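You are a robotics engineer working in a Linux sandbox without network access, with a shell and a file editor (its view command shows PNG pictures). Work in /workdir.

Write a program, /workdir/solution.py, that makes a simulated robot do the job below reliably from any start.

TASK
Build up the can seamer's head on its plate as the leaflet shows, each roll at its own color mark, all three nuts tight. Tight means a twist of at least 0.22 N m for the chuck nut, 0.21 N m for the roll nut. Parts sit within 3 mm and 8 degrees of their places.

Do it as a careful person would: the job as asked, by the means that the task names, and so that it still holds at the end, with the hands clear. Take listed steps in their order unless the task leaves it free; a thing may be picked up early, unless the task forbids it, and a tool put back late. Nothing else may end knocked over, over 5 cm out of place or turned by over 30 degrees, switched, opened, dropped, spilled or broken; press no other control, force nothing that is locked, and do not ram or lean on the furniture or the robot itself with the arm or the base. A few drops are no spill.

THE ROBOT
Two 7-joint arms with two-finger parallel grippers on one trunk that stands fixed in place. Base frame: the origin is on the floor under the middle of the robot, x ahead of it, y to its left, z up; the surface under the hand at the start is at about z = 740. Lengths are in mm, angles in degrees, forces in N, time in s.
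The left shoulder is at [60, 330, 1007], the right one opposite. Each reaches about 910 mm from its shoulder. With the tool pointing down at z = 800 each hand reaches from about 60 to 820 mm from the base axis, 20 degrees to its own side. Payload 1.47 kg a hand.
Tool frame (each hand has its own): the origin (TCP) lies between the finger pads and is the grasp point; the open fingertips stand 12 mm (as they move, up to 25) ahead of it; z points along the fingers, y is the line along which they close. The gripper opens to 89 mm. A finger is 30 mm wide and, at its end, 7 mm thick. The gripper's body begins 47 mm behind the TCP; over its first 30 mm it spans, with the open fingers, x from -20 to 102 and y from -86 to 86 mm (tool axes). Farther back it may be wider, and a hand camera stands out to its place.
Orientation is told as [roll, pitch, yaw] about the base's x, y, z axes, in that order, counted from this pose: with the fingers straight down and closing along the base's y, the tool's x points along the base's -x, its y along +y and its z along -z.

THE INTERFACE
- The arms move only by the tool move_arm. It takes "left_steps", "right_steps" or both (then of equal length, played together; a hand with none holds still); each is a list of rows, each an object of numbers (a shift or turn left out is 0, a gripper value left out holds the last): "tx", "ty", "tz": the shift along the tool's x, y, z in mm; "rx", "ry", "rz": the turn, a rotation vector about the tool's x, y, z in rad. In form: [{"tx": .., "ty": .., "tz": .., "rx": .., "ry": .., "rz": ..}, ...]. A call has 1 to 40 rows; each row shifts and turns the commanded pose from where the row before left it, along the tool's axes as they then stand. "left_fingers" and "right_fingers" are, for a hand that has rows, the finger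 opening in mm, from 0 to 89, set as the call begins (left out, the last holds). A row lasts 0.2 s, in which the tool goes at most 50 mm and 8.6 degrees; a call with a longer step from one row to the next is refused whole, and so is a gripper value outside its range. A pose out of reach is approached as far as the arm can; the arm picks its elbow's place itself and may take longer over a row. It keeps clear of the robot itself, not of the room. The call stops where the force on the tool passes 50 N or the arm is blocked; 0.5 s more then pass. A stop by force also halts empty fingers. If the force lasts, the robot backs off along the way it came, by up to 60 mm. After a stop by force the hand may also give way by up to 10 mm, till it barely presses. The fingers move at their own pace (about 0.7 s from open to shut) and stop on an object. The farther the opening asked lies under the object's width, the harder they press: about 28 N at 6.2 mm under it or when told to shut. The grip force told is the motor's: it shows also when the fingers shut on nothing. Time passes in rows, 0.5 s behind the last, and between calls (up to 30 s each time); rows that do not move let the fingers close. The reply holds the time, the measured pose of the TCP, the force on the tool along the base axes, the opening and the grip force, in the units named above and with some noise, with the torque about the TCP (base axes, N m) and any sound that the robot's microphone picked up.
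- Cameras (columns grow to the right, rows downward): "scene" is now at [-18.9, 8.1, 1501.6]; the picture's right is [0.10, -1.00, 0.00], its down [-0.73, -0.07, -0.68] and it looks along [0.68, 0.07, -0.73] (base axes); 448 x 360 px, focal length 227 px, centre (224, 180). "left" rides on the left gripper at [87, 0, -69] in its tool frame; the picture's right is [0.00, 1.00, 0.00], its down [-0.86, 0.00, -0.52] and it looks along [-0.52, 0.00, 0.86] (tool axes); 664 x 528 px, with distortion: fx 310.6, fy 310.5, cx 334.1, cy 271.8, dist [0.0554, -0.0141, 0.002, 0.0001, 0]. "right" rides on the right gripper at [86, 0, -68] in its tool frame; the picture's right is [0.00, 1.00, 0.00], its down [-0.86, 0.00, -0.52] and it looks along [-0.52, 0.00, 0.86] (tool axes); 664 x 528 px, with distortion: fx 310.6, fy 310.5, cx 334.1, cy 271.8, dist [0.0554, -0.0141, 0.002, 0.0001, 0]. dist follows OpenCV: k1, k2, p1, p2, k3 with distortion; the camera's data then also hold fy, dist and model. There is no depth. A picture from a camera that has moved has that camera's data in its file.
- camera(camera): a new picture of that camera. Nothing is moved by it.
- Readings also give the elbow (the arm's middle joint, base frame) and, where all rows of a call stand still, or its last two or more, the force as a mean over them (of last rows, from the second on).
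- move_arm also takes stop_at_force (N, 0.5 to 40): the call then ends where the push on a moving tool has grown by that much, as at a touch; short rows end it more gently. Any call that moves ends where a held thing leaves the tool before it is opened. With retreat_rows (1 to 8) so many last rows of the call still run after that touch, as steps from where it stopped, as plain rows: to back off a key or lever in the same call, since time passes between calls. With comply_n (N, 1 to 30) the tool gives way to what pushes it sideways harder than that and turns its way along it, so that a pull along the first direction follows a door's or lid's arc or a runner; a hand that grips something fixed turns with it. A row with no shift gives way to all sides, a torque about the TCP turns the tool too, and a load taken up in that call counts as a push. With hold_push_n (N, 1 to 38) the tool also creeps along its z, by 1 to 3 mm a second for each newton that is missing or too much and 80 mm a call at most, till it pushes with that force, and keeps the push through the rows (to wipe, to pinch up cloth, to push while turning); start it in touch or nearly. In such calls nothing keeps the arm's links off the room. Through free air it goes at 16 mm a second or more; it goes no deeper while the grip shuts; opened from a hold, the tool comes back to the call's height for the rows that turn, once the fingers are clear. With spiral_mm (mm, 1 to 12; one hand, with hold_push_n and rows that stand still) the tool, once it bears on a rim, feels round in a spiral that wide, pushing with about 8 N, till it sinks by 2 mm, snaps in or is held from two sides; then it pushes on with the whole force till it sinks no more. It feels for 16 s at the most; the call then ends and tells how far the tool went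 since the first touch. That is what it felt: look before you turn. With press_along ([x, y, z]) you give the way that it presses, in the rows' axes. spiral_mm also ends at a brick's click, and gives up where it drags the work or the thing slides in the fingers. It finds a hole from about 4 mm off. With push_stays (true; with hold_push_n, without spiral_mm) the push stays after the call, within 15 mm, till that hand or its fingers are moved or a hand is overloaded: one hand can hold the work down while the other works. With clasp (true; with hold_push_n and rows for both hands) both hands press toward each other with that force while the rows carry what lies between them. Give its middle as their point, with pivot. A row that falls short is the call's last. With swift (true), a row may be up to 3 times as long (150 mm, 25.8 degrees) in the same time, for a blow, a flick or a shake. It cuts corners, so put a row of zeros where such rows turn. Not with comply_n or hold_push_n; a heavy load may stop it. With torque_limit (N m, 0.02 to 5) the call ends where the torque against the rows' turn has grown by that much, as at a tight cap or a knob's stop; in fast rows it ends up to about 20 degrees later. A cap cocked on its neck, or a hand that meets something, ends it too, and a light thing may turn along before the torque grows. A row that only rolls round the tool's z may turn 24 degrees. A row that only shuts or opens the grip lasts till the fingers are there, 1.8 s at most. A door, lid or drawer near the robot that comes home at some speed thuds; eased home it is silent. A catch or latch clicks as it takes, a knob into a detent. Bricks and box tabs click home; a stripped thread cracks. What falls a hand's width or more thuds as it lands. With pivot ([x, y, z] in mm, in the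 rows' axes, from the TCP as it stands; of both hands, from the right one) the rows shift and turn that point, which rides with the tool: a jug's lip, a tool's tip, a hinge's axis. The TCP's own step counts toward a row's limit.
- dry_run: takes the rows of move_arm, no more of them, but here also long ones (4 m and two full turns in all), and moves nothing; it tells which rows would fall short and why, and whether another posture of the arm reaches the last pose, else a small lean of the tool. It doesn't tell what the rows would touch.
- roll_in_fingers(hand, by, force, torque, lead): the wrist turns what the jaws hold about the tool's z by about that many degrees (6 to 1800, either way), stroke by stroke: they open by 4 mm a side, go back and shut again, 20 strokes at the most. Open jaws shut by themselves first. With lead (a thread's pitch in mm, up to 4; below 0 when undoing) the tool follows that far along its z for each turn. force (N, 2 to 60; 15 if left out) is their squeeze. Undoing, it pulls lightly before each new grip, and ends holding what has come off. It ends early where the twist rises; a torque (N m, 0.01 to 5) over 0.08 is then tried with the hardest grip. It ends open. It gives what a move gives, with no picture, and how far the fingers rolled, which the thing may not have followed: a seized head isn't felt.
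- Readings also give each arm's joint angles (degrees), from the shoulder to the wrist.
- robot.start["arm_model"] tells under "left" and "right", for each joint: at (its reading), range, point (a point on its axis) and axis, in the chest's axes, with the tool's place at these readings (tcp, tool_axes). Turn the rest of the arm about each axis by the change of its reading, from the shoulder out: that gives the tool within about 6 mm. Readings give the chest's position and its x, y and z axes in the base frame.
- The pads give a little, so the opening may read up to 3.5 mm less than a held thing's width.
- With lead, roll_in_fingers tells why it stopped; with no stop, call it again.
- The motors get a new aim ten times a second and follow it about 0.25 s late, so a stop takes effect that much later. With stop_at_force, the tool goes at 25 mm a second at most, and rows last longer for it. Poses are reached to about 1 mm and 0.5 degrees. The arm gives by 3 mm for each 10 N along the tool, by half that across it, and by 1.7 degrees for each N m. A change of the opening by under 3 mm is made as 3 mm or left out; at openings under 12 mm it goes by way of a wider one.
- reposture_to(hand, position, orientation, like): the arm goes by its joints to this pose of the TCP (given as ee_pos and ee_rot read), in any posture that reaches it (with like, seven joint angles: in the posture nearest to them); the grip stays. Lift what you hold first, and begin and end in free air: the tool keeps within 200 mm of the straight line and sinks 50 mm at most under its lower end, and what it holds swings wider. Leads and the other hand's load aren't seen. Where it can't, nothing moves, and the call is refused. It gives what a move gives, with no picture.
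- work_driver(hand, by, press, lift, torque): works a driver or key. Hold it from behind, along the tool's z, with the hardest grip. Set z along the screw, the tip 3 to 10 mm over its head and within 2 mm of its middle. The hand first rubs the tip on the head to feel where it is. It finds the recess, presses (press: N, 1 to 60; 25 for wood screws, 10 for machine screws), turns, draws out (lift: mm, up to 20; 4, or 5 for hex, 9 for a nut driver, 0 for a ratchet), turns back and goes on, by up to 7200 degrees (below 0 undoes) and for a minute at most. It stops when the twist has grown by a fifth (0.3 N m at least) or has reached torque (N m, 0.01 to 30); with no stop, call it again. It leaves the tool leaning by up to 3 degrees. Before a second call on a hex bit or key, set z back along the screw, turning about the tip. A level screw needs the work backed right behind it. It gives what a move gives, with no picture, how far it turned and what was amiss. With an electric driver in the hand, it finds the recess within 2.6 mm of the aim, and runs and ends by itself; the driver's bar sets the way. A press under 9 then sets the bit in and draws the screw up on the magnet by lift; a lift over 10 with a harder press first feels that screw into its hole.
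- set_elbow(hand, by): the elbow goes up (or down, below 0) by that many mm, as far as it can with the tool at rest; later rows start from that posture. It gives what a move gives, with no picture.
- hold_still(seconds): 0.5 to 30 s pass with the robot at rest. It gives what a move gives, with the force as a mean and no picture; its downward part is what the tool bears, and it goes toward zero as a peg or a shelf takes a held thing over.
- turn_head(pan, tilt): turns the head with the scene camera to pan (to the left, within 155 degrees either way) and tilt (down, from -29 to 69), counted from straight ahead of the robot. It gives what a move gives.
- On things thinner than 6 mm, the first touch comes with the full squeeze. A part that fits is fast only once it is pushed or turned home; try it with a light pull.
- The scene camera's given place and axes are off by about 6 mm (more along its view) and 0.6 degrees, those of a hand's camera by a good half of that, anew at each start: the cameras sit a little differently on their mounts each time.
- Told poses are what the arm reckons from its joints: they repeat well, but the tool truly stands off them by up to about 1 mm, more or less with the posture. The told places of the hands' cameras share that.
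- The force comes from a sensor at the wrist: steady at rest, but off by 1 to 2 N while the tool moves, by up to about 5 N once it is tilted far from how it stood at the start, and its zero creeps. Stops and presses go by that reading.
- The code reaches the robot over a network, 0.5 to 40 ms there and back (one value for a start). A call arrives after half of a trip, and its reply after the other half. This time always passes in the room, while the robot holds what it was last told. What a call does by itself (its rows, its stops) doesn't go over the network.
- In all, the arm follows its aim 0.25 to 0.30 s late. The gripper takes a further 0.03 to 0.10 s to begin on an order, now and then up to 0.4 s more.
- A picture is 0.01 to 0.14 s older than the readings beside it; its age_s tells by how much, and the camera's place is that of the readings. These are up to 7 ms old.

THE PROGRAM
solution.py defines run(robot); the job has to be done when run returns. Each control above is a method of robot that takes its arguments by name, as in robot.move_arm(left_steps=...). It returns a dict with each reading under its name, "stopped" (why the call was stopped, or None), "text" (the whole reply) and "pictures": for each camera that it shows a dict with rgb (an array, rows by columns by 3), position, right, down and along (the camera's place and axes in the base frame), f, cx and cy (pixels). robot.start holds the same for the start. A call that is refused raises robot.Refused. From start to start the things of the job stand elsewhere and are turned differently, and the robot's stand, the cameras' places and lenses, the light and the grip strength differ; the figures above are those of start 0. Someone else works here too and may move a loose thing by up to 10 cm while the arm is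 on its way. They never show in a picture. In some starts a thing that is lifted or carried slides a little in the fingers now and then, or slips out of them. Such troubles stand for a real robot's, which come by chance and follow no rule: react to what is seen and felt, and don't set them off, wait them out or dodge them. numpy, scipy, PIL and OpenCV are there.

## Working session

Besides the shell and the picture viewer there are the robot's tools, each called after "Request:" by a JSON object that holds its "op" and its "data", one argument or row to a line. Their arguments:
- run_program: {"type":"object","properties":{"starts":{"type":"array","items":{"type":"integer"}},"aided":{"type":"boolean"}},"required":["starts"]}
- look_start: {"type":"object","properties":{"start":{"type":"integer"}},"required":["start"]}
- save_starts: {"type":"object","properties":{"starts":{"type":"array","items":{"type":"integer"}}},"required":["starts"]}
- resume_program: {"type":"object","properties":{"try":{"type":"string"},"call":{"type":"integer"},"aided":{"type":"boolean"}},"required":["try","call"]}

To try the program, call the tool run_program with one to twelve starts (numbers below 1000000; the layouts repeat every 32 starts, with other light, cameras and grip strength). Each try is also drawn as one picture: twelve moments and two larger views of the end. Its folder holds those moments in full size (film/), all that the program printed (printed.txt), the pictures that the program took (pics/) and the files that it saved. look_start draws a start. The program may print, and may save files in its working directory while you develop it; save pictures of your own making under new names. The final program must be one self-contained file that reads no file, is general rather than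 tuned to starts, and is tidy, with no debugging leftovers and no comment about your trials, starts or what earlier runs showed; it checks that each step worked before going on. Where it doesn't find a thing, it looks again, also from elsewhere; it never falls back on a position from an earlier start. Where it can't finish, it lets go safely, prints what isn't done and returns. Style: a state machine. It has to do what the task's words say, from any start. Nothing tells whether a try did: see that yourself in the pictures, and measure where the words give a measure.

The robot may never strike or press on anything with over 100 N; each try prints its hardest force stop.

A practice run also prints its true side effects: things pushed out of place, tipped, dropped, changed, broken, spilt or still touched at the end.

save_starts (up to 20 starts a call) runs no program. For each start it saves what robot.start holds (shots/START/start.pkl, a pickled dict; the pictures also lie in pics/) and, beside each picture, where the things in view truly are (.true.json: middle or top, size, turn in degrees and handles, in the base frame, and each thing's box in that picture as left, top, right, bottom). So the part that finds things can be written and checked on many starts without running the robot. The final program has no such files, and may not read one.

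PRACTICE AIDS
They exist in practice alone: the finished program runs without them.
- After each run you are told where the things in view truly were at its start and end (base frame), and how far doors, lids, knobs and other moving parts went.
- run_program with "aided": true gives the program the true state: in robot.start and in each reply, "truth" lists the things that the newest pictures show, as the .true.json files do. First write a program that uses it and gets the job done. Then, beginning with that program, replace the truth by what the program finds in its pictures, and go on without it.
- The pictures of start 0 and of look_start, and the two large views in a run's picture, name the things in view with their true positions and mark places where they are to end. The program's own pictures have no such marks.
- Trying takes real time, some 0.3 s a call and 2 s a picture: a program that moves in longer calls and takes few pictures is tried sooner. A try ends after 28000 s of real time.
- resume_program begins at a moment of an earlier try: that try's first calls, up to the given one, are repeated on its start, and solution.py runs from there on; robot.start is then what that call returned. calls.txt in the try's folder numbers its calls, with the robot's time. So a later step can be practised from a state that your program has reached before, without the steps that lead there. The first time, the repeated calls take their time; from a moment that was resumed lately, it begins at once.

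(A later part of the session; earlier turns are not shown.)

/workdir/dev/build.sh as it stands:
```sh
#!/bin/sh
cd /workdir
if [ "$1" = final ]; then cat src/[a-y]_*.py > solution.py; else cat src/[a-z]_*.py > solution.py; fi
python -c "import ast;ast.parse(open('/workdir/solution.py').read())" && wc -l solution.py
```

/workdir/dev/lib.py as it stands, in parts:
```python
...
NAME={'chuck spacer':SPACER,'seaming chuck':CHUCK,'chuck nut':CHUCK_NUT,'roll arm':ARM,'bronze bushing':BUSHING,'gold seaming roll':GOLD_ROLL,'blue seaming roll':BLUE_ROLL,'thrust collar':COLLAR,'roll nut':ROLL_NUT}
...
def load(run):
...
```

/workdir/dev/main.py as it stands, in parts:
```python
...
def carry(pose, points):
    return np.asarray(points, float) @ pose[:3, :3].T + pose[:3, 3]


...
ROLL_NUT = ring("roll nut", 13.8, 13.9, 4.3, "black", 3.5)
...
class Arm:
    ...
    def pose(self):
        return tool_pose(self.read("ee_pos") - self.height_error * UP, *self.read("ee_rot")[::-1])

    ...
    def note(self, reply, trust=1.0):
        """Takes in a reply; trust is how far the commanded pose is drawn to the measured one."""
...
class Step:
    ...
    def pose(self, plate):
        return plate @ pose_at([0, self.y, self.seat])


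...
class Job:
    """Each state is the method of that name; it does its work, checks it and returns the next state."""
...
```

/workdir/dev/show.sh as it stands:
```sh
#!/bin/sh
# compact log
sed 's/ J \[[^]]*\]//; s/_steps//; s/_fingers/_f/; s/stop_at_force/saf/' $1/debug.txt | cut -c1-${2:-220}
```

```bash
cd /workdir; dev/show.sh runs/012_start33 250 | sed -n '/^FIT roll nut/,/^CHOOSE/p' | grep -v 'plate sup\|rise\|see_post\|^CHECK\|^TIGHTEN\|glide<travel' | head -60; echo; dev/show.sh runs/012_start34 250 | sed -n '/#296/,$p' | grep -v 'plate sup\|rise\|see_post\|^CHECK\|^TIGHTEN\|glide<travel' | head -40
```

```text
FIT roll nut #295 t794
  held #297 sup 0.71 [-0.66 -0.01 -0.  ] [0. 0. 0.]
    #298 t800 glide<fit l {'left': 9} [690.2, 117.1, 876.9] [0.1, -0.3, 160.1] w 27.3 F [-0.1, 0.4, -0.2] T [-0.08, 0.01, 0.0]  
    #299 t802 feel_to<lower l {'left': 11, 'saf': 8} [690.1, 117.2, 871.1] [0.1, -0.3, 160.1] w 27.3 F [-1.2, 0.5, -0.1] T [-0.05, 0.01, 0.0] stopped in row 7 (left hand): TOUCH 
    #300 t804 press_down<lower l {'left': 3, 'hold_push_n': 12, 'spiral_mm': 3} [689.7, 117.4, 864.5] [-0.1, -0.2, 159.8] w 27.3 F [-0.1, 0.5, 1.1] T [-0.07, 0.01, 0.0] stopped in row 3 (left hand): it sank and bears again, or is held from two sides;
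    #301 t806 feel_to<lower l {'left': 5, 'saf': 8} [689.8, 117.3, 864.4] [-0.1, -0.1, 159.8] w 27.3 F [0.2, 0.4, 0.2] T [-0.08, -0.04, 0.0] stopped in row 5 (left hand): TOUCH 
    #302 t807 set_f<let_go l {'left': 1, 'left_fingers': 34.6} [689.7, 117.4, 864.4] [-0.1, -0.1, 159.8] w 34.4 F [-0.1, 0.2, 0.0] T [-0.05, -0.01, 0.0]  
  post #305 sup 0.71 [-0.01  0.08  7.67]
    #307 t812 feel_to<tighten l {'left': 6, 'saf': 8} [690.0, 117.6, 864.6] [-0.1, -0.2, 161.6] w 40.0 F [-0.2, 0.4, 0.1] T [-0.08, -0.01, 0.0]  
    #308 t874 tighten<run l {'by': 1800, 'force': 15, 'torque': 0.3, 'lead': 1.25} [689.9, 117.3, 861.2] [0.5, -0.6, -9.2] w 41.5 F [-0.1, 0.1, 0.1] T [-0.04, 0.01, 0.0]  {'fingers rolled': 1070.0, 'strokes': 7}
  post #311 sup 0.78 [0.09 0.02 4.36]
    #313 t885 feel_to<tighten l {'left': 7, 'saf': 8} [690.1, 117.5, 861.9] [-0.1, -0.2, 161.6] w 39.7 F [0.1, 0.3, 0.2] T [-0.06, 0.03, 0.0]  
    #314 t947 tighten<run l {'by': 1800, 'force': 15, 'torque': 0.3, 'lead': 1.25} [690.1, 118.1, 857.9] [0.3, -0.8, -9.3] w 41.9 F [-0.2, 0.2, 0.3] T [-0.05, -0.02, -0.01]  {'fingers rolled': 1070.0, 'strokes': 7}
  post #317 sup 0.71 [0.16 0.5  0.65]
    #319 t957 feel_to<tighten l {'left': 8, 'saf': 8} [690.2, 117.9, 857.8] [-0.1, -0.1, 161.6] w 40.0 F [-0.2, 0.1, 0.3] T [-0.03, -0.01, -0.01]  
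    #320 t973 tighten<run l {'by': 1800, 'force': 15, 'torque': 0.3, 'lead': 1.25} [689.6, 117.9, 858.4] [-0.2, 0.0, 145.8] w 41.9 F [-0.3, 0.3, 0.1] T [-0.08, -0.04, -0.01] the twist at the wrist rose to the torque asked for {'fingers rolled': 66.0,
    #321 t974 set_f<bears_twist l {'left': 1, 'left_fingers': 0.0} [689.6, 117.8, 858.5] [-0.2, -0.1, 145.8] w 27.6 F [0.3, 0.1, 0.1] T [-0.12, -0.01, 0.01]  
    #322 t979 bears_twist<tighten l {'left': 20, 'torque_limit': 0.3} [689.5, 118.0, 858.4] [-0.1, 0.0, 126.0] w 27.6 F [-0.4, 0.0, 0.2] T [-0.04, -0.02, 0.06]  
    #323 t980 set_f<bears_twist l {'left': 1, 'left_fingers': 39.6} [689.5, 118.0, 858.4] [-0.1, 0.0, 125.5] w 40.0 F [-0.2, 0.2, 0.0] T [-0.06, -0.02, -0.01]  
  post #326 sup 0.76 [-0.09  0.09  0.66]
    #328 t987 feel_to<tighten l {'left': 8, 'saf': 8} [689.4, 117.5, 857.4] [0.0, -0.1, 161.6] w 39.1 F [-0.3, 0.5, 0.0] T [-0.1, -0.03, -0.01]  
    #329 t1026 tighten<run l {'by': 1800, 'force': 15, 'torque': 0.3, 'lead': 1.25} [689.8, 118.2, 857.4] [0.0, 0.0, -96.4] w 42.8 F [-0.5, 0.0, -0.1] T [-0.03, -0.06, -0.01] the twist at the wrist rose to the torque asked for {'fingers rolled': 249.
    #330 t1028 set_f<bears_twist l {'left': 1, 'left_fingers': 0.0} [689.8, 118.2, 857.5] [0.0, 0.0, -96.3] w 27.3 F [-0.9, 0.4, 0.4] T [-0.06, -0.07, -0.03]  
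    #331 t1033 bears_twist<tighten l {'left': 20, 'torque_limit': 0.3} [689.9, 118.1, 857.4] [0.0, 0.0, -116.2] w 27.6 F [0.6, -0.9, -0.1] T [-0.1, -0.02, -0.02]  
    #332 t1034 set_f<bears_twist l {'left': 1, 'left_fingers': 39.6} [690.0, 118.7, 857.2] [0.0, 0.0, -116.2] w 40.0 F [-0.4, 0.1, -0.2] T [-0.05, -0.05, 0.0]  
  post #335 sup 0.76 [-0.14 -0.04  0.56]
    #337 t1042 feel_to<tighten l {'left': 8, 'saf': 8} [689.3, 118.3, 857.3] [-0.1, 0.0, 161.2] w 39.1 F [-0.5, 0.2, -0.1] T [-0.05, -0.06, -0.01]  
    #338 t1069 tighten<run l {'by': 1800, 'force': 15, 'torque': 0.3, 'lead': 1.25} [689.8, 117.8, 858.4] [0.2, -0.1, 53.0] w 42.8 F [-0.4, 0.2, 0.1] T [-0.05, -0.05, -0.01] the twist at the wrist rose to the torque asked for {'fingers rolled': 149.0
    #339 t1070 set_f<bears_twist l {'left': 1, 'left_fingers': 0.0} [689.7, 117.8, 858.5] [0.2, -0.1, 53.0] w 27.3 F [0.3, 0.0, 0.2] T [-0.07, -0.03, 0.01]  
    #340 t1076 bears_twist<tighten l {'left': 20, 'torque_limit': 0.3} [690.1, 117.9, 858.4] [0.1, 0.0, 33.5] w 27.6 F [-0.5, 0.4, 0.4] T [-0.07, -0.04, 0.08]  
    #341 t1076 set_f<bears_twist l {'left': 1, 'left_fingers': 39.6} [690.0, 117.9, 858.4] [0.1, 0.0, 32.9] w 40.0 F [-0.4, 0.4, -0.1] T [-0.09, -0.05, -0.01]  
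  post #344 sup 0.80 [-0.05  0.11  0.4 ]
    #346 t1086 feel_to<tighten l {'left': 8, 'saf': 8} [689.9, 118.1, 857.9] [-0.3, -0.1, 161.5] w 39.1 F [-0.7, 0.3, -0.3] T [-0.06, -0.09, 0.0]  
    #347 t1100 tighten<run l {'by': 1800, 'force': 15, 'torque': 0.3, 'lead': 1.25} [689.8, 117.7, 858.6] [0.0, 0.2, 111.3] w 42.8 F [-0.6, 0.6, -0.1] T [-0.11, -0.09, -0.01] the twist at the wrist rose to the torque asked for {'fingers rolled': 48.0
    #348 t1101 set_f<bears_twist l {'left': 1, 'left_fingers': 0.0} [689.8, 117.7, 858.6] [0.0, 0.2, 111.4] w 27.6 F [-1.0, 0.6, -0.1] T [-0.11, -0.17, 0.03]  
    #349 t1106 bears_twist<tighten l {'left': 20, 'torque_limit': 0.3} [689.8, 117.5, 858.6] [0.0, 0.2, 91.3] w 27.6 F [-0.7, 0.4, 0.0] T [-0.09, -0.07, 0.07]  
    #350 t1107 set_f<bears_twist l {'left': 1, 'left_fingers': 39.6} [689.8, 117.6, 858.6] [0.0, 0.2, 91.3] w 40.0 F [-0.5, 0.6, 0.0] T [-0.11, -0.07, -0.01]  
  post #353 sup 0.76 [0.02 0.08 0.42]
    #355 t1116 feel_to<tighten l {'left': 8, 'saf': 8} [689.8, 117.9, 857.6] [0.0, 0.1, 161.1] w 39.7 F [-0.5, 0.5, 0.0] T [-0.1, -0.08, 0.0]  
    #356 t1128 tighten<run l {'by': 1800, 'force': 15, 'torque': 0.3, 'lead': 1.25} [689.7, 117.9, 857.7] [0.1, 0.0, 142.5] w 42.8 F [-0.4, 0.4, -0.2] T [-0.09, -0.05, 0.0] the twist at the wrist rose to the torque asked for {'fingers rolled': 17.0, 
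    #357 t1129 set_f<bears_twist l {'left': 1, 'left_fingers': 0.0} [689.8, 117.9, 857.7] [0.1, 0.0, 142.6] w 27.3 F [-1.0, 0.6, 0.4] T [-0.05, -0.12, 0.0]  
    #358 t1134 bears_twist<tighten l {'left': 20, 'torque_limit': 0.3} [689.8, 118.0, 857.7] [0.0, 0.0, 122.8] w 27.6 F [-0.7, 0.4, 0.1] T [-0.08, -0.08, 0.08]  
    #359 t1135 set_f<bears_twist l {'left': 1, 'left_fingers': 39.6} [689.8, 118.0, 857.7] [0.0, 0.0, 122.8] w 40.0 F [-0.5, 0.7, -0.2] T [-0.13, -0.07, -0.01]  
  post #362 sup 0.76 [-0.01  0.11  0.63]
    #364 t1142 feel_to<tighten l {'left': 8, 'saf': 8} [689.5, 117.2, 857.2] [0.1, -0.1, 161.5] w 39.1 F [-0.4, 0.3, 0.1] T [-0.08, -0.06, 0.0]  
    #365 t1170 tighten<run l {'by': 1800, 'force': 15, 'torque': 0.3, 'lead': 1.25} [689.4, 117.9, 857.9] [0.1, 0.0, 141.5] w 42.8 F [-0.2, 0.1, 0.1] T [-0.05, -0.03, -0.01] the twist at the wrist rose to the torque asked for {'fingers rolled': 194.0
    #366 t1171 set_f<bears_twist l {'left': 1, 'left_fingers': 0.0} [689.4, 117.8, 858.0] [0.1, 0.0, 141.5] w 27.3 F [-0.3, -0.2, 0.0] T [-0.01, -0.01, -0.01]  
    #367 t1176 bears_twist<tighten l {'left': 20, 'torque_limit': 0.3} [689.4, 118.0, 857.9] [0.0, -0.1, 121.7] w 27.6 F [-0.3, 0.2, -0.1] T [-0.06, -0.02, 0.09]  
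    #368 t1178 set_f<bears_twist l {'left': 1, 'left_fingers': 39.6} [689.4, 118.0, 857.9] [0.0, -0.1, 121.7] w 40.0 F [-0.5, 0.1, 0.1] T [-0.03, -0.06, -0.01]  
  post #371 sup 0.75 [-0.05  0.13  0.77]
    #373 t1185 feel_to<tighten l {'left': 8, 'saf': 8} [689.7, 117.7, 858.3] [0.1, -0.1, 161.3] w 39.1 F [-0.4, 0.1, -0.2] T [-0.04, -0.05, -0.01]  
    #374 t1198 tighten<run l {'by': 1800, 'force': 15, 'torque': 0.3, 'lead': 1.25} [689.7, 117.7, 858.4] [0.0, -0.1, 141.2] w 42.8 F [-0.2, 0.1, 0.1] T [-0.04, -0.03, -0.01] the twist at the wrist rose to the torque asked for {'fingers rolled': 17.0
    #375 t1199 set_f<bears_twist l {'left': 1, 'left_fingers': 0.0} [689.7, 117.7, 858.4] [0.0, -0.1, 141.3] w 27.3 F [0.8, -0.2, 0.0] T [-0.07, 0.01, 0.01]  
    #376 t1204 bears_twist<tighten l {'left': 20, 'torque_limit': 0.3} [689.7, 117.7, 858.4] [0.0, -0.1, 121.7] w 27.6 F [-0.6, 0.1, 0.1] T [-0.04, -0.05, 0.08]  
    #377 t1205 set_f<bears_twist l {'left': 1, 'left_fingers': 39.6} [689.7, 117.7, 858.4] [-0.1, -0.1, 121.2] w 40.0 F [-0.4, 0.2, -0.1] T [-0.06, -0.05, -0.01]  
  post #380 sup 0.76 [-0.16  0.02  0.65]
    #382 t1213 feel_to<tighten l {'left': 8, 'saf': 8} [689.9, 117.8, 857.8] [0.1, -0.1, 161.6] w 39.1 F [-0.4, 0.2, -0.2] T [-0.05, -0.06, -0.01]  
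    #383 t1268 tighten<run l {'by': 1800, 'force': 15, 'torque': 0.3, 'lead': 1.25} [690.5, 117.6, 858.6] [-0.1, -0.1, 172.3] w 42.8 F [0.0, 0.2, 0.0] T [-0.06, 0.0, -0.01] the twist at the wrist rose to the torque asked for {'fingers rolled': 314.0,
    #384 t1270 set_f<bears_twist l {'left': 1, 'left_fingers': 0.0} [690.5, 117.6, 858.6] [-0.1, -0.1, 172.3] w 27.3 F [-0.6, 0.5, 0.2] T [-0.09, -0.06, -0.02]  
    #385 t1270 bears_twist<tighten l {'left': 20, 'torque_limit': 0.3} [690.6, 117.6, 858.6] [-0.1, -0.1, 171.6] w 27.3 F [-0.3, 0.2, -0.3] T [-0.07, -0.02, -0.02] stopped in row 3 (left hand): the torque grew by the amount asked; the commanded pose 

  seen #296 [('roll nut', 571, -384, 740, 0.81)]
CHOOSE roll nut #296 t776
  grip right roll nut [ 570.83 -384.22  740.  ] cost 8 [170.  10.   0.] True
APPROACH roll nut #296 t776
  TILTED [('roll nut', [681.0, 289.0, 754.0], 90)]
  seen #298 [('roll nut', 571, -384, 740, 0.77)]
PICK roll nut #298 t780
    #299 t782 glide<pick r {'right': 5, 'right_f': 41.6} [571.1, -383.4, 839.7] [-0.2, 10.2, 169.9] w 41.1 F [0.3, -0.3, -0.5] T [0.07, 0.02, 0.02]  
    #300 t786 feel_to<pick r {'right': 18, 'saf': 8} [570.3, -383.8, 770.7] [-0.2, 9.8, 169.9] w 41.1 F [0.6, -0.2, -0.3] T [0.04, 0.07, 0.02]  
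    #301 t788 set_f<pick r {'right': 1, 'right_fingers': 0.0} [570.3, -383.6, 770.8] [0.3, 9.9, 170.0] w 28.1 F [0.6, -0.2, -0.5] T [0.08, 0.04, 0.02]  
FIT roll nut #302 t790
  TILTED [('roll nut', [681.0, 289.0, 754.0], 90)]
  held #304 sup 0.73 [-0.11 -0.28  0.  ] [0. 0. 0.]
    #305 t797 glide<fit r {'right': 9} [637.9, 117.8, 881.2] [0.5, 10.0, -150.1] w 28.1 F [0.8, -0.6, -1.5] T [0.13, 0.1, 0.04]  
    #306 t800 feel_to<lower r {'right': 12, 'saf': 8} [638.2, 117.2, 867.5] [0.5, 10.1, -150.1] w 28.1 F [0.6, -0.4, -0.4] T [0.07, 0.06, 0.04] stopped in row 12 (right hand): TOUCH 
    #307 t801 set_f<let_go r {'right': 1, 'right_fingers': 34.6} [638.2, 117.2, 867.5] [0.5, 10.1, -150.1] w 34.0 F [0.4, -0.1, -0.7] T [0.04, 0.04, 0.01]  
  TILTED [('roll nut', [681.0, 289.0, 754.0], 90)]
  post #310 sup 0.70 [-0.16  0.08  8.54]
    #313 t815 feel_to<tighten l {'left': 6, 'saf': 8} [640.3, 117.4, 866.2] [0.0, 0.0, 160.0] w 39.3 F [-0.3, 0.5, 0.5] T [-0.08, -0.09, -0.02]  
    #314 t878 tighten<run l {'by': 1800, 'force': 15, 'torque': 0.3, 'lead': 1.25} [640.0, 118.1, 862.5] [0.7, -0.1, -20.0] w 41.7 F [-0.1, 0.3, 0.0] T [-0.04, -0.05, -0.02]  {'fingers rolled': 1080.0, 'strokes': 7}
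  TILTED [('roll nut', [681.0, 289.0, 754.0], 90)]
  post #317 sup 0.80 [0.02 0.02 3.52]
    #319 t889 feel_to<tighten l {'left': 7, 'saf': 8} [640.2, 118.4, 861.0] [0.2, 0.1, 160.2] w 40.0 F [0.2, 0.5, 0.5] T [-0.07, 0.0, -0.03]  
    #320 t951 tighten<run l {'by': 1800, 'force': 15, 'torque': 0.3, 'lead': 1.25} [639.6, 118.3, 858.5] [-0.7, -0.2, -20.2] w 41.7 F [-0.2, 0.8, 0.3] T [-0.11, -0.08, -0.02]  {'fingers rolled': 1080.0, 'strokes': 7}
  TILTED [('roll nut', [681.0, 289.0, 754.0], 90)]
  post #323 sup 0.78 [ 0.01  0.02 -0.11]
    #325 t962 feel_to<tighten l {'left': 8, 'saf': 8} [640.2, 118.3, 857.1] [-0.2, 0.0, 159.6] w 39.3 F [0.0, 0.9, 0.1] T [-0.14, -0.04, -0.02]  
    #326 t1028 tighten<run l {'by': 1800, 'force': 15, 'torque': 0.3, 'lead': 1.25} [639.5, 117.5, 856.7] [-0.1, -0.9, 24.5] w 41.7 F [-0.3, 0.4, 0.4] T [-0.05, -0.1, -0.02]  {'fingers rolled': 726.0, 'strokes': 7}
  TILTED [('roll nut', [681.0, 289.0, 754.0], 90)]
  post #329 sup 0.77 [-0.12  0.19 -0.09]
    #331 t1038 feel_to<tighten l {'left': 8, 'saf': 8} [639.8, 117.8, 857.1] [-0.1, 0.1, 160.0] w 40.0 F [0.1, 0.6, 0.2] T [-0.09, -0.03, -0.02]  
    #332 t1100 tighten<run l {'by': 1800, 'force': 15, 'torque': 0.3, 'lead': 1.25} [639.1, 118.4, 856.8] [-0.1, -0.5, -19.9] w 42.3 F [0.1, 0.4, 0.2] T [-0.07, -0.04, -0.03]  {'fingers rolled': 900.0, 'strokes': 7}
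  TILTED [('roll nut', [681.0, 289.0, 754.0], 90)]
  post #335 sup 0.78 [ 0.02  0.03 -0.09]
    #337 t1111 feel_to<tighten l {'left': 8, 'saf': 8} [640.7, 118.6, 857.6] [-0.1, -0.1, 159.9] w 39.3 F [-0.3, 0.5, 0.3] T [-0.08, -0.1, -0.02]  
    #338 t1161 tighten<run l {'by': 1800, 'force': 15, 'torque': 0.3, 'lead': 1.25} [640.8, 119.6, 857.3] [-0.1, -0.3, 52.7] w 42.8 F [0.1, 0.1, -0.1] T [-0.02, -0.05, -0.03] the twist at the wrist rose to the torque asked for {'fingers rolled': 468.
    #339 t1162 set_f<bears_twist l {'left': 1, 'left_fingers': 0.0} [640.9, 119.4, 857.4] [0.0, -0.3, 52.7] w 27.2 F [1.0, -0.5, 0.2] T [0.0, -0.03, -0.01]  
    #340 t1167 bears_twist<tighten l {'left': 20, 'torque_limit': 0.3} [641.3, 119.1, 857.2] [-0.2, -0.2, 32.8] w 27.5 F [2.6, -1.1, 0.2] T [-0.1, -0.07, 0.04]  
    #341 t1168 set_f<bears_twist l {'left': 1, 'left_fingers': 39.6} [641.1, 119.4, 857.1] [0.2, -0.4, 32.8] w 40.0 F [-0.1, 0.4, 0.0] T [-0.07, -0.08, -0.02]  
  TILTED [('roll nut', [681.0, 289.0, 754.0], 90)]
```

```bash
cd /workdir; dev/show.sh runs/012_start11 230 | sed -n '/^FIT roll arm/,/^CHOOSE/p' | head -36; for s in 8 10 12 14 33 35 6; do dev/show.sh runs/012_start$s 230 | grep -B6 -A2 spiral | grep -v '^    #.*glide'; echo; done
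```

```text
FIT roll arm #114 t395
    #115 t398 glide<travel l {'left': 12} [639.0, 167.8, 898.9] [-0.3, 10.3, -169.6] w 9.7 F [0.3, -0.3, -3.6] T [0.04, 0.03, 0.0]  
  held #116 sup 0.75 [ 0.03  0.03 -0.  ] [-0.   -0.    0.08]
  plate sup 0.63 [ 0.07 -0.15]
    #117 t401 glide<fit l {'left': 13} [639.5, 168.1, 855.7] [-0.3, 10.3, -169.6] w 9.7 F [0.0, -0.6, -3.1] T [0.09, 0.02, 0.01]  
    #118 t404 feel_to<lower l {'left': 16, 'saf': 8} [640.0, 168.1, 835.9] [-0.3, 10.3, -169.6] w 9.7 F [-0.1, -0.4, -3.1] T [0.01, -0.02, 0.02] stopped in row 14 (left hand): TOUCH 
    #119 t405 set_f<let_go l {'left': 1, 'left_fingers': 17.0} [640.1, 168.0, 836.1] [-0.3, 10.4, -169.6] w 17.3 F [0.0, -0.2, 0.1] T [0.03, 0.0, 0.0]  
CHECK roll arm #119 t405
    #120 t407 rise<see_post l {'left': 6} [640.1, 168.4, 883.3] [-0.3, 10.3, -169.6] w 17.3 F [0.2, -0.4, -0.2] T [0.06, 0.02, 0.01]  
    #121 t408 set_f<see_post l {'left': 1, 'left_fingers': 89.0} [640.2, 168.3, 882.9] [-0.3, 10.3, -169.6] w 88.8 F [0.3, -0.3, -0.3] T [0.05, 0.03, 0.01]  
  TILTED [('roll arm', [642.0, 168.0, 822.0], 5)]
  plate sup 0.63 [0.12 0.23]
  post #122 sup 0.69 [0.15 0.02 5.47]
    #123 t413 glide<travel l {'left': 17} [640.8, 168.1, 879.9] [-0.2, 0.2, 90.3] w 88.8 F [0.1, -0.4, 0.3] T [0.07, 0.01, -0.01]  
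PICK roll arm #123 t413
    #124 t414 glide<pick l {'left': 5, 'left_f': 24.0} [640.8, 168.1, 879.9] [-0.2, 0.2, 90.3] w 23.5 F [0.1, -0.6, 0.5] T [0.09, 0.02, -0.01]  
    #125 t418 feel_to<pick l {'left': 13, 'saf': 8} [639.5, 168.0, 830.5] [-0.2, 0.1, 89.8] w 23.5 F [0.1, -0.1, 0.1] T [0.01, 0.02, -0.01]  
    #126 t419 set_f<pick l {'left': 1, 'left_fingers': 0.0} [639.4, 168.1, 830.5] [-0.2, 0.1, 89.8] w 10.0 F [0.2, -0.3, 0.4] T [0.05, 0.05, 0.01]  
    #127 t420 rise<pick l {'left': 7} [640.1, 168.0, 897.1] [-0.2, 0.1, 89.8] w 10.0 F [-0.1, -0.6, -3.5] T [0.09, 0.0, -0.01]  
FIT roll arm #127 t420
    #128 t422 glide<travel l {'left': 5} [640.1, 168.1, 896.9] [-0.2, 0.1, 89.8] w 10.0 F [0.2, -0.5, -3.4] T [0.08, 0.04, -0.01]  
  held #129 sup 0.84 [0.08 0.02 5.08] [-0.    0.    0.31]
  plate sup 0.69 [ 0.3  -0.09]
    #130 t426 glide<fit l {'left': 12} [639.6, 168.1, 859.3] [-0.1, 0.1, 90.3] w 10.0 F [-0.2, 0.1, -3.0] T [-0.01, -0.03, 0.0]  
    #131 t430 feel_to<lower l {'left': 16, 'saf': 8} [639.8, 167.9, 830.4] [-0.2, 0.1, 90.3] w 10.0 F [-0.3, -0.2, 0.2] T [0.06, -0.01, -0.02]  
    #132 t431 set_f<let_go l {'left': 1, 'left_fingers': 17.0} [639.7, 167.9, 830.5] [-0.1, 0.1, 90.3] w 17.6 F [-0.1, -0.3, 0.1] T [0.04, -0.02, 0.0]  
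CHECK roll arm #132 t431
    #133 t433 rise<see_post l {'left': 6} [640.3, 168.2, 879.1] [-0.1, 0.1, 90.3] w 17.6 F [-0.1, -0.5, 0.0] T [0.07, -0.02, 0.0]  
    #134 t434 set_f<see_post l {'left': 1, 'left_fingers': 89.0} [640.3, 168.4, 879.0] [-0.1, 0.1, 90.3] w 88.8 F [-0.1, -0.3, -0.2] T [0.04, -0.02, -0.01]  
  plate sup 0.70 [ 0.03 -0.06]
  post #135 sup 0.83 [ 0.04  0.24 -0.13]
CHOOSE roll arm #135 t434
FIT roll arm #142 t452
    #143 t456 glide<travel r {'right': 17} [640.1, 51.8, 900.3] [0.2, 10.0, -70.1] w 10.0 F [0.4, -0.7, -3.4] T [0.11, 0.05, 0.01]  
  held #144 sup 0.79 [ 0.25 -0.38  0.  ] [-0.   -0.    0.04]
  plate sup 0.56 [-0.27 -0.38]
FIT chuck nut #78 t191
  held #80 sup 0.71 [-1.07 -0.04 -0.  ] [0. 0. 0.]
  plate sup 0.63 [0.15 0.16]
    #82 t199 feel_to<lower r {'right': 13, 'saf': 8} [640.6, 58.6, 864.4] [-0.3, 4.8, -140.3] w 34.0 F [0.0, 0.0, 0.3] T [-0.01, 0.05, 0.0] stopped in row 8 (right hand): TOUCH 
    #83 t202 press_down<lower r {'right': 3, 'hold_push_n': 12, 'spiral_mm': 3} [639.4, 58.5, 855.9] [-0.2, 4.9, -139.9] w 34.0 F [0.3, 0.3, 1.0] T [0.0, 0.05, 0.01] stopped in row 3 (right hand): it sank and bears again, or is he
    #84 t203 feel_to<lower r {'right': 5, 'saf': 8} [639.4, 58.5, 855.9] [-0.2, 5.0, -139.9] w 34.0 F [0.3, 0.5, 1.0] T [-0.04, 0.01, 0.01] stopped in row 5 (right hand): TOUCH 
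    #85 t204 set_f<let_go r {'right': 1, 'right_fingers': 40.6} [639.4, 58.4, 855.8] [-0.2, 5.0, -139.9] w 40.9 F [0.1, 0.4, 0.5] T [-0.07, 0.02, 0.0]  
--
FIT roll nut #275 t870
  held #277 sup 0.72 [-0.68  0.03 -0.  ] [0. 0. 0.]
  plate sup 0.69 [-0.15  0.44]
    #279 t878 feel_to<lower l {'left': 11, 'saf': 8} [640.7, 1.8, 870.7] [-0.2, -0.1, 150.1] w 27.1 F [-1.3, 0.4, -0.6] T [-0.01, -0.05, -0.02] stopped in row 7 (left hand): TOUCH 
    #280 t885 press_down<lower l {'left': 3, 'hold_push_n': 12, 'spiral_mm': 3} [638.6, 2.7, 865.0] [-0.2, 2.1, 150.7] w 27.1 F [-0.5, -0.1, 0.8] T [0.0, 0.0, -0.02] stopped in row 3 (left hand): it sank and bears again, or is hel
    #281 t886 feel_to<lower l {'left': 5, 'saf': 8} [638.7, 2.6, 865.0] [-0.2, 2.1, 150.7] w 27.1 F [-0.1, -0.3, 0.3] T [0.0, -0.03, -0.02] stopped in row 5 (left hand): TOUCH 
    #282 t887 set_f<let_go l {'left': 1, 'left_fingers': 34.6} [638.7, 2.6, 864.9] [-0.2, 2.1, 150.7] w 34.3 F [-0.2, -0.2, 0.1] T [0.02, -0.04, -0.02]  

FIT seaming chuck #64 t158
  held #66 sup 0.68 [-0.24 -0.32  0.  ] [-0.   -0.   -0.35]
  plate sup 0.63 [ 0.1  -0.39]
    #68 t169 feel_to<lower r {'right': 22, 'saf': 8} [639.4, 109.8, 843.4] [0.2, 9.9, -149.6] w 51.6 F [1.1, 0.8, -1.1] T [0.05, 0.07, 0.09] stopped in row 18 (right hand): TOUCH 
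    #69 t176 press_down<lower r {'right': 3, 'hold_push_n': 12, 'spiral_mm': 3} [639.1, 109.6, 830.5] [0.2, 10.4, -148.1] w 51.6 F [-0.2, 0.2, 0.6] T [-0.05, 0.07, 0.0] stopped in row 3 (right hand): it sank and bears again, or is
    #70 t177 feel_to<lower r {'right': 2, 'saf': 8} [639.2, 109.6, 830.5] [0.1, 10.5, -148.1] w 51.6 F [-0.8, -0.7, 3.1] T [-0.03, 0.14, 0.02]  
    #71 t178 set_f<let_go r {'right': 1, 'right_fingers': 59.0} [639.0, 109.6, 830.6] [0.2, 10.5, -148.1] w 59.1 F [0.3, 0.2, 0.5] T [-0.04, 0.06, 0.0]  

FIT roll nut #241 t662
  held #243 sup 0.72 [-0.6  -0.09 -0.  ] [0. 0. 0.]
  plate sup 0.81 [ 0.04 -0.18]
    #245 t670 feel_to<lower l {'left': 11, 'saf': 8} [641.2, 167.4, 872.0] [-0.1, -0.2, 169.8] w 27.1 F [-0.9, -0.1, -0.7] T [0.05, -0.02, 0.01] stopped in row 7 (left hand): TOUCH 
    #246 t685 press_down<lower l {'left': 3, 'hold_push_n': 12, 'spiral_mm': 3} [640.0, 169.0, 865.3] [0.4, 2.0, 168.1] w 26.9 F [-1.0, -0.5, -0.4] T [0.06, -0.04, 0.02] stopped in row 3 (left hand): it sank and bears again, or is
    #247 t686 feel_to<lower l {'left': 4, 'saf': 8} [640.0, 168.9, 865.2] [0.4, 2.1, 168.1] w 26.9 F [-0.6, -0.3, 0.2] T [0.08, -0.06, 0.02] stopped in row 4 (left hand): TOUCH 
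    #248 t687 set_f<let_go l {'left': 1, 'left_fingers': 34.6} [641.0, 168.9, 865.1] [0.4, 2.1, 168.1] w 34.5 F [-0.1, -0.2, 0.0] T [0.03, 0.01, 0.01]  

FIT chuck spacer #48 t117
  held #50 sup 0.67 [-1.28  0.    0.  ] [0. 0. 0.]
  plate sup 0.66 [ 0.1  -0.01]
    #52 t127 feel_to<lower r {'right': 31, 'saf': 8} [641.2, -39.7, 841.6] [-0.1, 0.1, -150.1] w 36.0 F [-0.4, 0.2, -1.1] T [-0.03, -0.05, 0.0] stopped in row 19 (right hand): TOUCH 
    #53 t130 press_down<lower r {'right': 3, 'hold_push_n': 12, 'spiral_mm': 3} [640.6, -40.1, 835.9] [0.0, 0.2, -150.2] w 35.6 F [-1.0, -0.4, 0.6] T [0.04, -0.14, -0.03] stopped in row 3 (right hand): it sank and bears again, or 
    #54 t131 feel_to<lower r {'right': 13, 'saf': 8} [640.6, -40.1, 836.0] [0.1, 0.2, -150.2] w 35.6 F [-0.9, -0.3, 0.4] T [0.03, -0.15, -0.04] stopped in row 4 (right hand): TOUCH 
    #55 t138 press_down<lower r {'right': 3, 'hold_push_n': 12, 'spiral_mm': 3} [638.9, -40.6, 810.4] [0.3, 1.0, -149.7] w 34.9 F [-0.3, 0.1, 0.3] T [-0.01, -0.07, -0.01] stopped in row 3 (right hand): it sank and bears again, or 
    #56 t138 feel_to<lower r {'right': 1, 'saf': 8} [638.9, -40.6, 810.4] [0.3, 1.0, -149.6] w 34.9 F [-0.4, 0.0, 0.2] T [0.0, -0.03, 0.0]  
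    #57 t139 set_f<let_go r {'right': 1, 'right_fingers': 43.0} [638.9, -40.5, 810.2] [0.3, 1.0, -149.6] w 43.3 F [-0.3, -0.1, -0.2] T [0.0, -0.04, 0.0]  

FIT thrust collar #263 t727
  held #265 sup 0.65 [-0.38  0.11  0.  ] [0. 0. 0.]
  plate sup 0.74 [ 0.26 -0.07]
    #267 t736 feel_to<lower l {'left': 15, 'saf': 8} [691.4, 116.7, 850.0] [0.2, 0.1, 160.1] w 26.4 F [-0.3, 0.1, 0.3] T [0.0, 0.02, 0.01] stopped in row 15 (left hand): TOUCH 
    #268 t742 press_down<lower l {'left': 3, 'hold_push_n': 12, 'spiral_mm': 3} [688.9, 117.4, 845.7] [0.2, 1.6, 159.5] w 26.0 F [0.4, -0.2, 0.8] T [0.0, -0.01, 0.01] stopped in row 3 (left hand): it sank and bears again, or is he
    #269 t743 feel_to<lower l {'left': 1, 'saf': 8} [689.0, 117.4, 845.7] [0.2, 1.6, 159.5] w 26.0 F [-0.4, 0.1, 2.1] T [0.01, 0.01, 0.01]  
    #270 t744 set_f<let_go l {'left': 1, 'left_fingers': 34.0} [688.8, 117.5, 845.0] [0.1, 1.6, 159.5] w 33.5 F [-0.7, 0.0, 1.3] T [0.01, -0.01, 0.02]  
--
FIT roll nut #295 t794
  held #297 sup 0.71 [-0.66 -0.01 -0.  ] [0. 0. 0.]
  plate sup 0.75 [ 0.19 -0.25]
    #299 t802 feel_to<lower l {'left': 11, 'saf': 8} [690.1, 117.2, 871.1] [0.1, -0.3, 160.1] w 27.3 F [-1.2, 0.5, -0.1] T [-0.05, 0.01, 0.0] stopped in row 7 (left hand): TOUCH 
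    #300 t804 press_down<lower l {'left': 3, 'hold_push_n': 12, 'spiral_mm': 3} [689.7, 117.4, 864.5] [-0.1, -0.2, 159.8] w 27.3 F [-0.1, 0.5, 1.1] T [-0.07, 0.01, 0.0] stopped in row 3 (left hand): it sank and bears again, or is 
    #301 t806 feel_to<lower l {'left': 5, 'saf': 8} [689.8, 117.3, 864.4] [-0.1, -0.1, 159.8] w 27.3 F [0.2, 0.4, 0.2] T [-0.08, -0.04, 0.0] stopped in row 5 (left hand): TOUCH 
    #302 t807 set_f<let_go l {'left': 1, 'left_fingers': 34.6} [689.7, 117.4, 864.4] [-0.1, -0.1, 159.8] w 34.4 F [-0.1, 0.2, 0.0] T [-0.05, -0.01, 0.0]  

FIT chuck spacer #51 t121
  held #53 sup 0.68 [-0.53 -0.17 -0.  ] [0. 0. 0.]
  plate sup 0.70 [ 0.22 -0.05]
    #55 t130 feel_to<lower l {'left': 31, 'saf': 8} [641.1, 59.9, 845.7] [0.0, 9.9, 159.8] w 34.8 F [-0.8, 0.4, -0.7] T [0.0, -0.04, 0.0] stopped in row 18 (left hand): TOUCH 
    #56 t134 press_down<lower l {'left': 3, 'hold_push_n': 12, 'spiral_mm': 3} [640.2, 60.3, 813.9] [-0.1, 10.4, 159.9] w 34.8 F [-0.6, 0.5, 0.0] T [-0.05, -0.09, 0.0] stopped in row 3 (left hand): it sank and bears again, or is h
    #57 t134 feel_to<lower l {'left': 1, 'saf': 8} [640.4, 60.2, 813.8] [-0.1, 10.4, 159.9] w 34.8 F [-0.9, 0.4, 2.0] T [0.0, -0.06, 0.01]  
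    #58 t135 set_f<let_go l {'left': 1, 'left_fingers': 43.0} [640.1, 60.3, 812.8] [-0.1, 10.4, 159.9] w 43.2 F [-0.3, 0.4, 0.0] T [-0.06, -0.03, 0.0]  

FIT chuck nut #86 t202
  held #88 sup 0.77 [-0.66  0.12  0.  ] [0. 0. 0.]
  plate sup 0.68 [ 0.43 -0.08]
    #90 t210 feel_to<lower r {'right': 13, 'saf': 8} [689.8, -89.5, 865.8] [0.0, -0.1, -160.3] w 33.1 F [-0.4, -1.4, 1.8] T [0.07, 0.13, 0.0] stopped in row 8 (right hand): TOUCH 
    #91 t217 press_down<lower r {'right': 3, 'hold_push_n': 12, 'spiral_mm': 3} [688.2, -90.7, 856.8] [-0.2, 1.8, -161.0] w 33.1 F [0.7, -0.6, 1.3] T [0.1, 0.07, 0.0] stopped in row 3 (right hand): it sank and bears again, or is h
    #92 t218 feel_to<lower r {'right': 6, 'saf': 8} [688.2, -90.7, 856.8] [-0.3, 1.8, -161.0] w 33.1 F [0.5, -0.7, 1.2] T [0.11, 0.07, -0.01] stopped in row 5 (right hand): TOUCH 
    #93 t220 set_f<let_go r {'right': 1, 'right_fingers': 40.6} [688.1, -90.6, 856.7] [-0.3, 1.7, -161.0] w 40.2 F [0.4, -0.5, 0.5] T [0.08, 0.06, 0.0]  
```

```bash
cd /workdir/dev; cat > t23.py <<'E'
from lib import *
TN={v.name:k for k,v in NAME.items()}
rows={}
for run in sys.argv[1:]:
    R,F=load(run)
    g=[max(r[2]['left_grasp_force'],r[2]['right_grasp_force']) for r in R if 'left_grasp_force' in r[2]]
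    P=[e for e in F if e.kind=='plate']; c=np.median([e.things[0].pose[:2,3] for e in P],0); true=np.round(c/10)*10
    mine=[]
    for e,f in zip(F,F[1:]):
        if e.kind!='held' or f.kind!='plate' or f.n!=e.n: continue
        fit,p0=e.things; tool=e.blockers[0][0].pose; h=[0,0,p0.shape.height/2]; c0=carry(p0.pose,h); cf=carry(fit.pose,h)
        ts=[t for t in e.reply.get('truth') or [] if t['name']==TN[p0.shape.name]]
        if not ts: continue
        t=min(ts,key=lambda t:np.linalg.norm(t['centre']-c0)); A=tool[:3,:3]
        if np.linalg.norm(t['centre']-c0)>2.5: continue
        y=np.round((c0[1]-true[1])/58)*58; post=carry(f.things[0].pose,[0,y,0])-[true[0],true[1]+y,784]
        r=np.r_[(c0-t['centre'])@A,((cf-t['centre'])@A)[:2],(post@A)[:2]]; rows.setdefault(p0.shape.name,[]).append(r); mine.append(r)
    m=np.mean(mine,0); print(run,'grip %.1f'%np.median([x for x in g if x>15]),'plate',c,'prior',m[:3],'fit',m[3:5],'post',m[5:])
A=np.vstack(list(rows.values()))
for k,v in list(rows.items())+[('all',A)]:
    v=np.array(v); a=v[:,:2]-v[:,5:]; b=v[:,3:5]-v[:,5:]; c=(a+b)/2
    print('%-14s'%k,len(v),'prior-post',a.mean(0),a.std(0),'fit-post',b.mean(0),b.std(0),'mid',c.mean(0),c.std(0),'| no refit: prior',v[:,:2].mean(0),v[:,:2].std(0),'z',v[:,2].mean().round(2))
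E
python t23.py 012_start{6,8,9,10,11,12,13,14,15,33,34,35}; grep -n 'roll_in_fingers' ../runs/012_start34/calls.txt | cut -c1-200 | head
```

```text
012_start6 grip 27.9 plate [689.07 -90.01] prior [-0.82 -0.35 -0.2 ] fit [-1.15 -0.23] post [-0.68 -0.15]
012_start8 grip 27.8 plate [640.06  59.25] prior [-0.54  0.07 -0.18] fit [-0.92  0.07] post [-0.58  0.07]
012_start9 grip 27.9 plate [640.05 109.76] prior [-0.13  0.13 -0.1 ] fit [-0.37 -0.08] post [ 0.1  -0.01]
012_start10 grip 27.8 plate [640.24 109.95] prior [-0.15 -0.14 -0.06] fit [-0.26 -0.33] post [ 0.12 -0.04]
012_start11 grip 27.8 plate [640.06 109.96] prior [-0.09 -0.13 -0.  ] fit [-0.29 -0.26] post [ 0.05 -0.03]
012_start12 grip 27.7 plate [640.12 109.82] prior [-0.11 -0.12 -0.  ] fit [-0.45 -0.2 ] post [ 0.1  -0.06]
012_start13 grip 27.7 plate [640.18   9.81] prior [-0.12  0.32 -0.3 ] fit [-0.11  0.27] post [0.17 0.5 ]
012_start14 grip 27.8 plate [640.53 -39.73] prior [-0.03 -0.47 -0.16] fit [-0.35 -0.42] post [ 0.22 -0.26]
012_start15 grip 27.9 plate [640.    59.86] prior [ 0.06  0.05 -0.21] fit [-0.11 -0.09] post [0.05 0.1 ]
012_start33 grip 20.9 plate [689.95  59.62] prior [-0.47  0.19 -0.03] fit [-0.81  0.1 ] post [-0.18  0.14]
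012_start34 grip 21.8 plate [640.23  59.99] prior [-0.31 -0.33 -0.21] fit [-0.57 -0.25] post [-0.12  0.01]
012_start35 grip 27.7 plate [640.14  60.04] prior [-0.42  0.16  0.02] fit [-0.91  0.16] post [-0.4   0.33]
chuck spacer   12 prior-post [0.04 0.02] [0.39 0.31] fit-post [-0.41 -0.  ] [0.52 0.32] mid [-0.18  0.01] [0.44 0.31] | no refit: prior [-0.11 -0.04] [0.4  0.41] z -0.09
seaming chuck  12 prior-post [-0.26 -0.1 ] [0.31 0.19] fit-post [-0.49 -0.2 ] [0.4  0.25] mid [-0.38 -0.15] [0.34 0.2 ] | no refit: prior [-0.34 -0.23] [0.52 0.28] z 0.15
chuck nut      11 prior-post [-0.15 -0.34] [0.58 0.57] fit-post [-0.37 -0.5 ] [0.34 0.54] mid [-0.26 -0.42] [0.39 0.55] | no refit: prior [-0.62 -0.04] [0.53 0.48] z -0.17
roll arm       22 prior-post [-0.52 -0.04] [0.54 0.35] fit-post [-0.56 -0.09] [0.59 0.32] mid [-0.54 -0.06] [0.55 0.32] | no refit: prior [-0.59 -0.06] [0.38 0.46] z -0.2
bushing        24 prior-post [-0.43 -0.21] [0.36 0.43] fit-post [-0.86 -0.23] [0.41 0.45] mid [-0.65 -0.22] [0.36 0.43] | no refit: prior [-0.51 -0.09] [0.51 0.47] z -0.05
gold roll      12 prior-post [ 0.52 -0.04] [0.41 0.43] fit-post [ 0.49 -0.11] [0.59 0.45] mid [ 0.5  -0.07] [0.48 0.43] | no refit: prior [0.34 0.27] [0.57 0.38] z -0.54
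blue roll      12 prior-post [0.33 0.04] [0.37 0.36] fit-post [0.48 0.04] [0.34 0.35] mid [0.41 0.04] [0.31 0.35] | no refit: prior [ 0.25 -0.29] [0.39 0.56] z -0.42
thrust collar  23 prior-post [-0.22 -0.08] [0.46 0.46] fit-post [-0.62 -0.12] [0.48 0.42] mid [-0.42 -0.1 ] [0.45 0.43] | no refit: prior [-0.17  0.09] [0.58 0.56] z 0.03
roll nut       21 prior-post [-0.2  -0.11] [0.35 0.42] fit-post [-0.66 -0.19] [0.4  0.43] mid [-0.43 -0.15] [0.35 0.42] | no refit: prior [-0.23 -0.12] [0.61 0.53] z 0.02
all            149 prior-post [-0.17 -0.1 ] [0.52 0.42] fit-post [-0.43 -0.15] [0.63 0.42] mid [-0.3  -0.13] [0.55 0.41] | no refit: prior [-0.26 -0.05] [0.59 0.5 ] z -0.12
99:99 293.4 s roll_in_fingers
105:105 369.6 s roll_in_fingers
111:111 394.1 s roll_in_fingers
314:314 877.7 s roll_in_fingers
320:320 951.0 s roll_in_fingers
326:326 1028.2 s roll_in_fingers
332:332 1099.5 s roll_in_fingers
338:338 1161.1 s roll_in_fingers
347:347 1207.7 s roll_in_fingers
356:356 1237.3 s roll_in_fingers
```

```bash
cd /workdir; cat > solution.py <<'E'
import numpy as np
def run(robot):
    def mv(rz,n=1,**k):
        return robot.move_arm(left_steps=[{'rz':float(np.radians(rz))}]*n,**k)
    def tz(r): return -r['left_wrist_torque'][2]
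    print('idle',[tz(mv(0)) for _ in range(8)])
    for lim in (0.04,0.06,0.1):
        r=mv(1,10,torque_limit=lim); print('free',lim,r['stopped'] and r['stopped'][:18]); mv(-1,10)
    r=mv(0,left_fingers=0.0); print('shut',r['left_grasp_force'],r['left_gripper_width'],tz(r))
    out=[]
    for i in range(24):
        r=mv(0.25); out.append((r['left_ee_rot'][2],tz(r)))
    print(out)
    print('hold',[tz(mv(0)) for _ in range(6)])
    for lim in (0.16,0.2,0.22,0.24,0.26,0.28,0.3):
        mv(0,left_fingers=40.0); r=mv(0,left_fingers=0.0); t0=tz(r); y0=r['left_ee_rot'][2]
        r=mv(0.4,20,torque_limit=lim); print(lim,t0,r['stopped'] and r['stopped'][:18],round(r['left_ee_rot'][2]-y0,1),tz(r))
    mv(0,left_fingers=40.0); r=mv(0,left_fingers=0.0)
    out=[]
    for i in range(12):
        r=mv(0.5,2); out.append((r['left_ee_rot'][2],tz(r)))
    print(out)
    mv(0,left_fingers=40.0)
E
```

```text
(no output)
```

Request:
{"op": "resume_program", "data": {
  "try": "runs/012_start34",
  "call": 326,
  "aided": true
}}

```text
start 34: the program ran to its end; ended at 792 s after 81 calls; force stops 3, the hardest at 58 N; side effects: none; picture: runs/013_start34/film.png
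truly, at the start (base frame, mm): chuck spacer middle [514.0, -2.0, 749.0], turned 65.0 degrees; seaming chuck middle [442.0, 144.0, 748.0], turned 143.0 degrees; roll arm middle [708.0, 204.0, 770.0], turned -81.0 degrees; bronze bushing middle [608.0, 211.0, 751.0], turned -74.0 degrees; gold seaming roll middle [648.0, -78.0, 748.0], turned -165.0 degrees; thrust collar middle [639.0, 347.0, 744.0], turned -134.0 degrees; roll arm middle [751.0, -12.0, 770.0], turned 114.0 degrees; bronze bushing middle [729.0, 106.0, 751.0], turned 40.0 degrees; blue seaming roll middle [791.0, 314.0, 748.0], turned -85.0 degrees; thrust collar middle [593.0, -152.0, 744.0], turned 22.0 degrees; chuck nut middle [668.0, -205.0, 748.0], turned 162.0 degrees; roll nut middle [677.0, 267.0, 747.0], turned -83.0 degrees; roll nut middle [582.0, -366.0, 747.0], turned -75.0 degrees
truly, at the end (base frame, mm): chuck spacer middle [640.0, 60.0, 793.0], turned 75.0 degrees; seaming chuck middle [640.0, 60.0, 811.0], turned 180.0 degrees; roll arm middle [708.0, 204.0, 770.0], turned -81.0 degrees; bronze bushing middle [608.0, 211.0, 751.0], turned -74.0 degrees; gold seaming roll middle [683.0, -144.0, 748.0], turned -163.0 degrees; thrust collar middle [639.0, 347.0, 744.0], turned -134.0 degrees; roll arm middle [751.0, -12.0, 770.0], turned 114.0 degrees; bronze bushing middle [729.0, 106.0, 751.0], turned 40.0 degrees; blue seaming roll middle [791.0, 314.0, 748.0], turned -85.0 degrees; thrust collar middle [592.0, -151.0, 744.0], turned 22.0 degrees; chuck nut middle [686.0, -268.0, 748.0], turned -133.0 degrees; roll nut middle [677.0, 267.0, 747.0], turned -83.0 degrees; roll nut middle [582.0, -366.0, 747.0], turned -75.0 degrees; leaflet middle [919.0, 60.0, 873.0], turned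 -90.0 degrees
idle [0.02, 0.02, 0.01, 0.02, 0.02, 0.02, 0.03, 0.02]
free 0.04 None
free 0.06 None
free 0.1 None
shut 17.2 0.0 0.03
[(-6.0, 0.02), (-6.0, 0.03), (-6.5, 0.03), (-6.5, 0.04), (-7.0, 0.03), (-7.0, 0.02), (-7.5, 0.03), (-7.5, 0.03), (-8.0, 0.03), (-8.0, 0.03), (-8.5, 0.03), (-9.0, 0.03), (-9.0, 0.03), (-9.0, 0.04), (-9.5, 0.04), (-9.5, 0.03), (-10.0, 0.04), (-10.0, 0.04), (-10.5, 0.03), (-10.5, 0.04), (-11.0, 0.03), (-11.0, 0.03), (-11.5, 0.04), (-11.5, 0.03)]
hold [0.04, 0.04, 0.02, 0.03, 0.03, 0.03]
0.16 0.03 None -7.6 0.03
0.2 0.02 None -7.9 0.02
0.22 0.03 None -7.7 0.04
0.24 0.03 None -7.9 0.02
0.26 0.03 None -8.1 0.03
0.28 0.03 None -7.9 0.03
0.3 0.02 None -8.2 0.02
[(-69.0, 0.03), (-69.5, 0.03), (-70.8, 0.04), (-71.8, 0.04), (-72.8, 0.04), (-73.9, 0.04), (-74.7, 0.02), (-75.8, 0.03), (-76.5, 0.03), (-77.7, 0.04), (-78.8, 0.03), (-79.7, 0.03)]
```

```bash
cd /workdir; dev/build.sh; cat >> solution.py <<'E'

def _exp(self,shape):
    arm=self.arm; robot=self.robot.r; h=arm.side
    def mv(rz,n=1,f=None,**k):
        if f is not None: k[h+'_fingers']=float(f)
        return robot.move_arm(**{h+'_steps':[{'rz':float(np.radians(rz))}]*n},**k)
    def tz(r): return -r[h+'_wrist_torque'][2]
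    def yaw(r): return r[h+'_ee_rot'][2]
    W=shape.girth+10
    print(shape.name,'idle',[tz(mv(0)) for _ in range(5)])
    r=mv(0,f=0); print('shut',r[h+'_grasp_force'],r[h+'_gripper_width'],tz(r))
    print([(yaw(r),tz(r)) for r in (mv(0.25) for i in range(16))])
    print('hold',[tz(mv(0)) for _ in range(5)])
    for lim in (0.16,0.2,0.22,0.24,0.26,0.28,0.3):
        mv(0,f=W); r=mv(0,f=0); t0=tz(r); y0=yaw(r)
        r=mv(0.4,20,torque_limit=lim); print(lim,t0,r['stopped'] and r['stopped'][:18],round(yaw(r)-y0,1),tz(r))
    mv(0,f=W); r=mv(0,f=0)
    print([(yaw(r),tz(r)) for r in (mv(0.5,2) for i in range(8))])
    arm.note(mv(0,f=W))
    if shape is ROLL_NUT: self.effort=999
    return True
Job.bears_twist=_exp
E
```

```text
1403 solution.py
```

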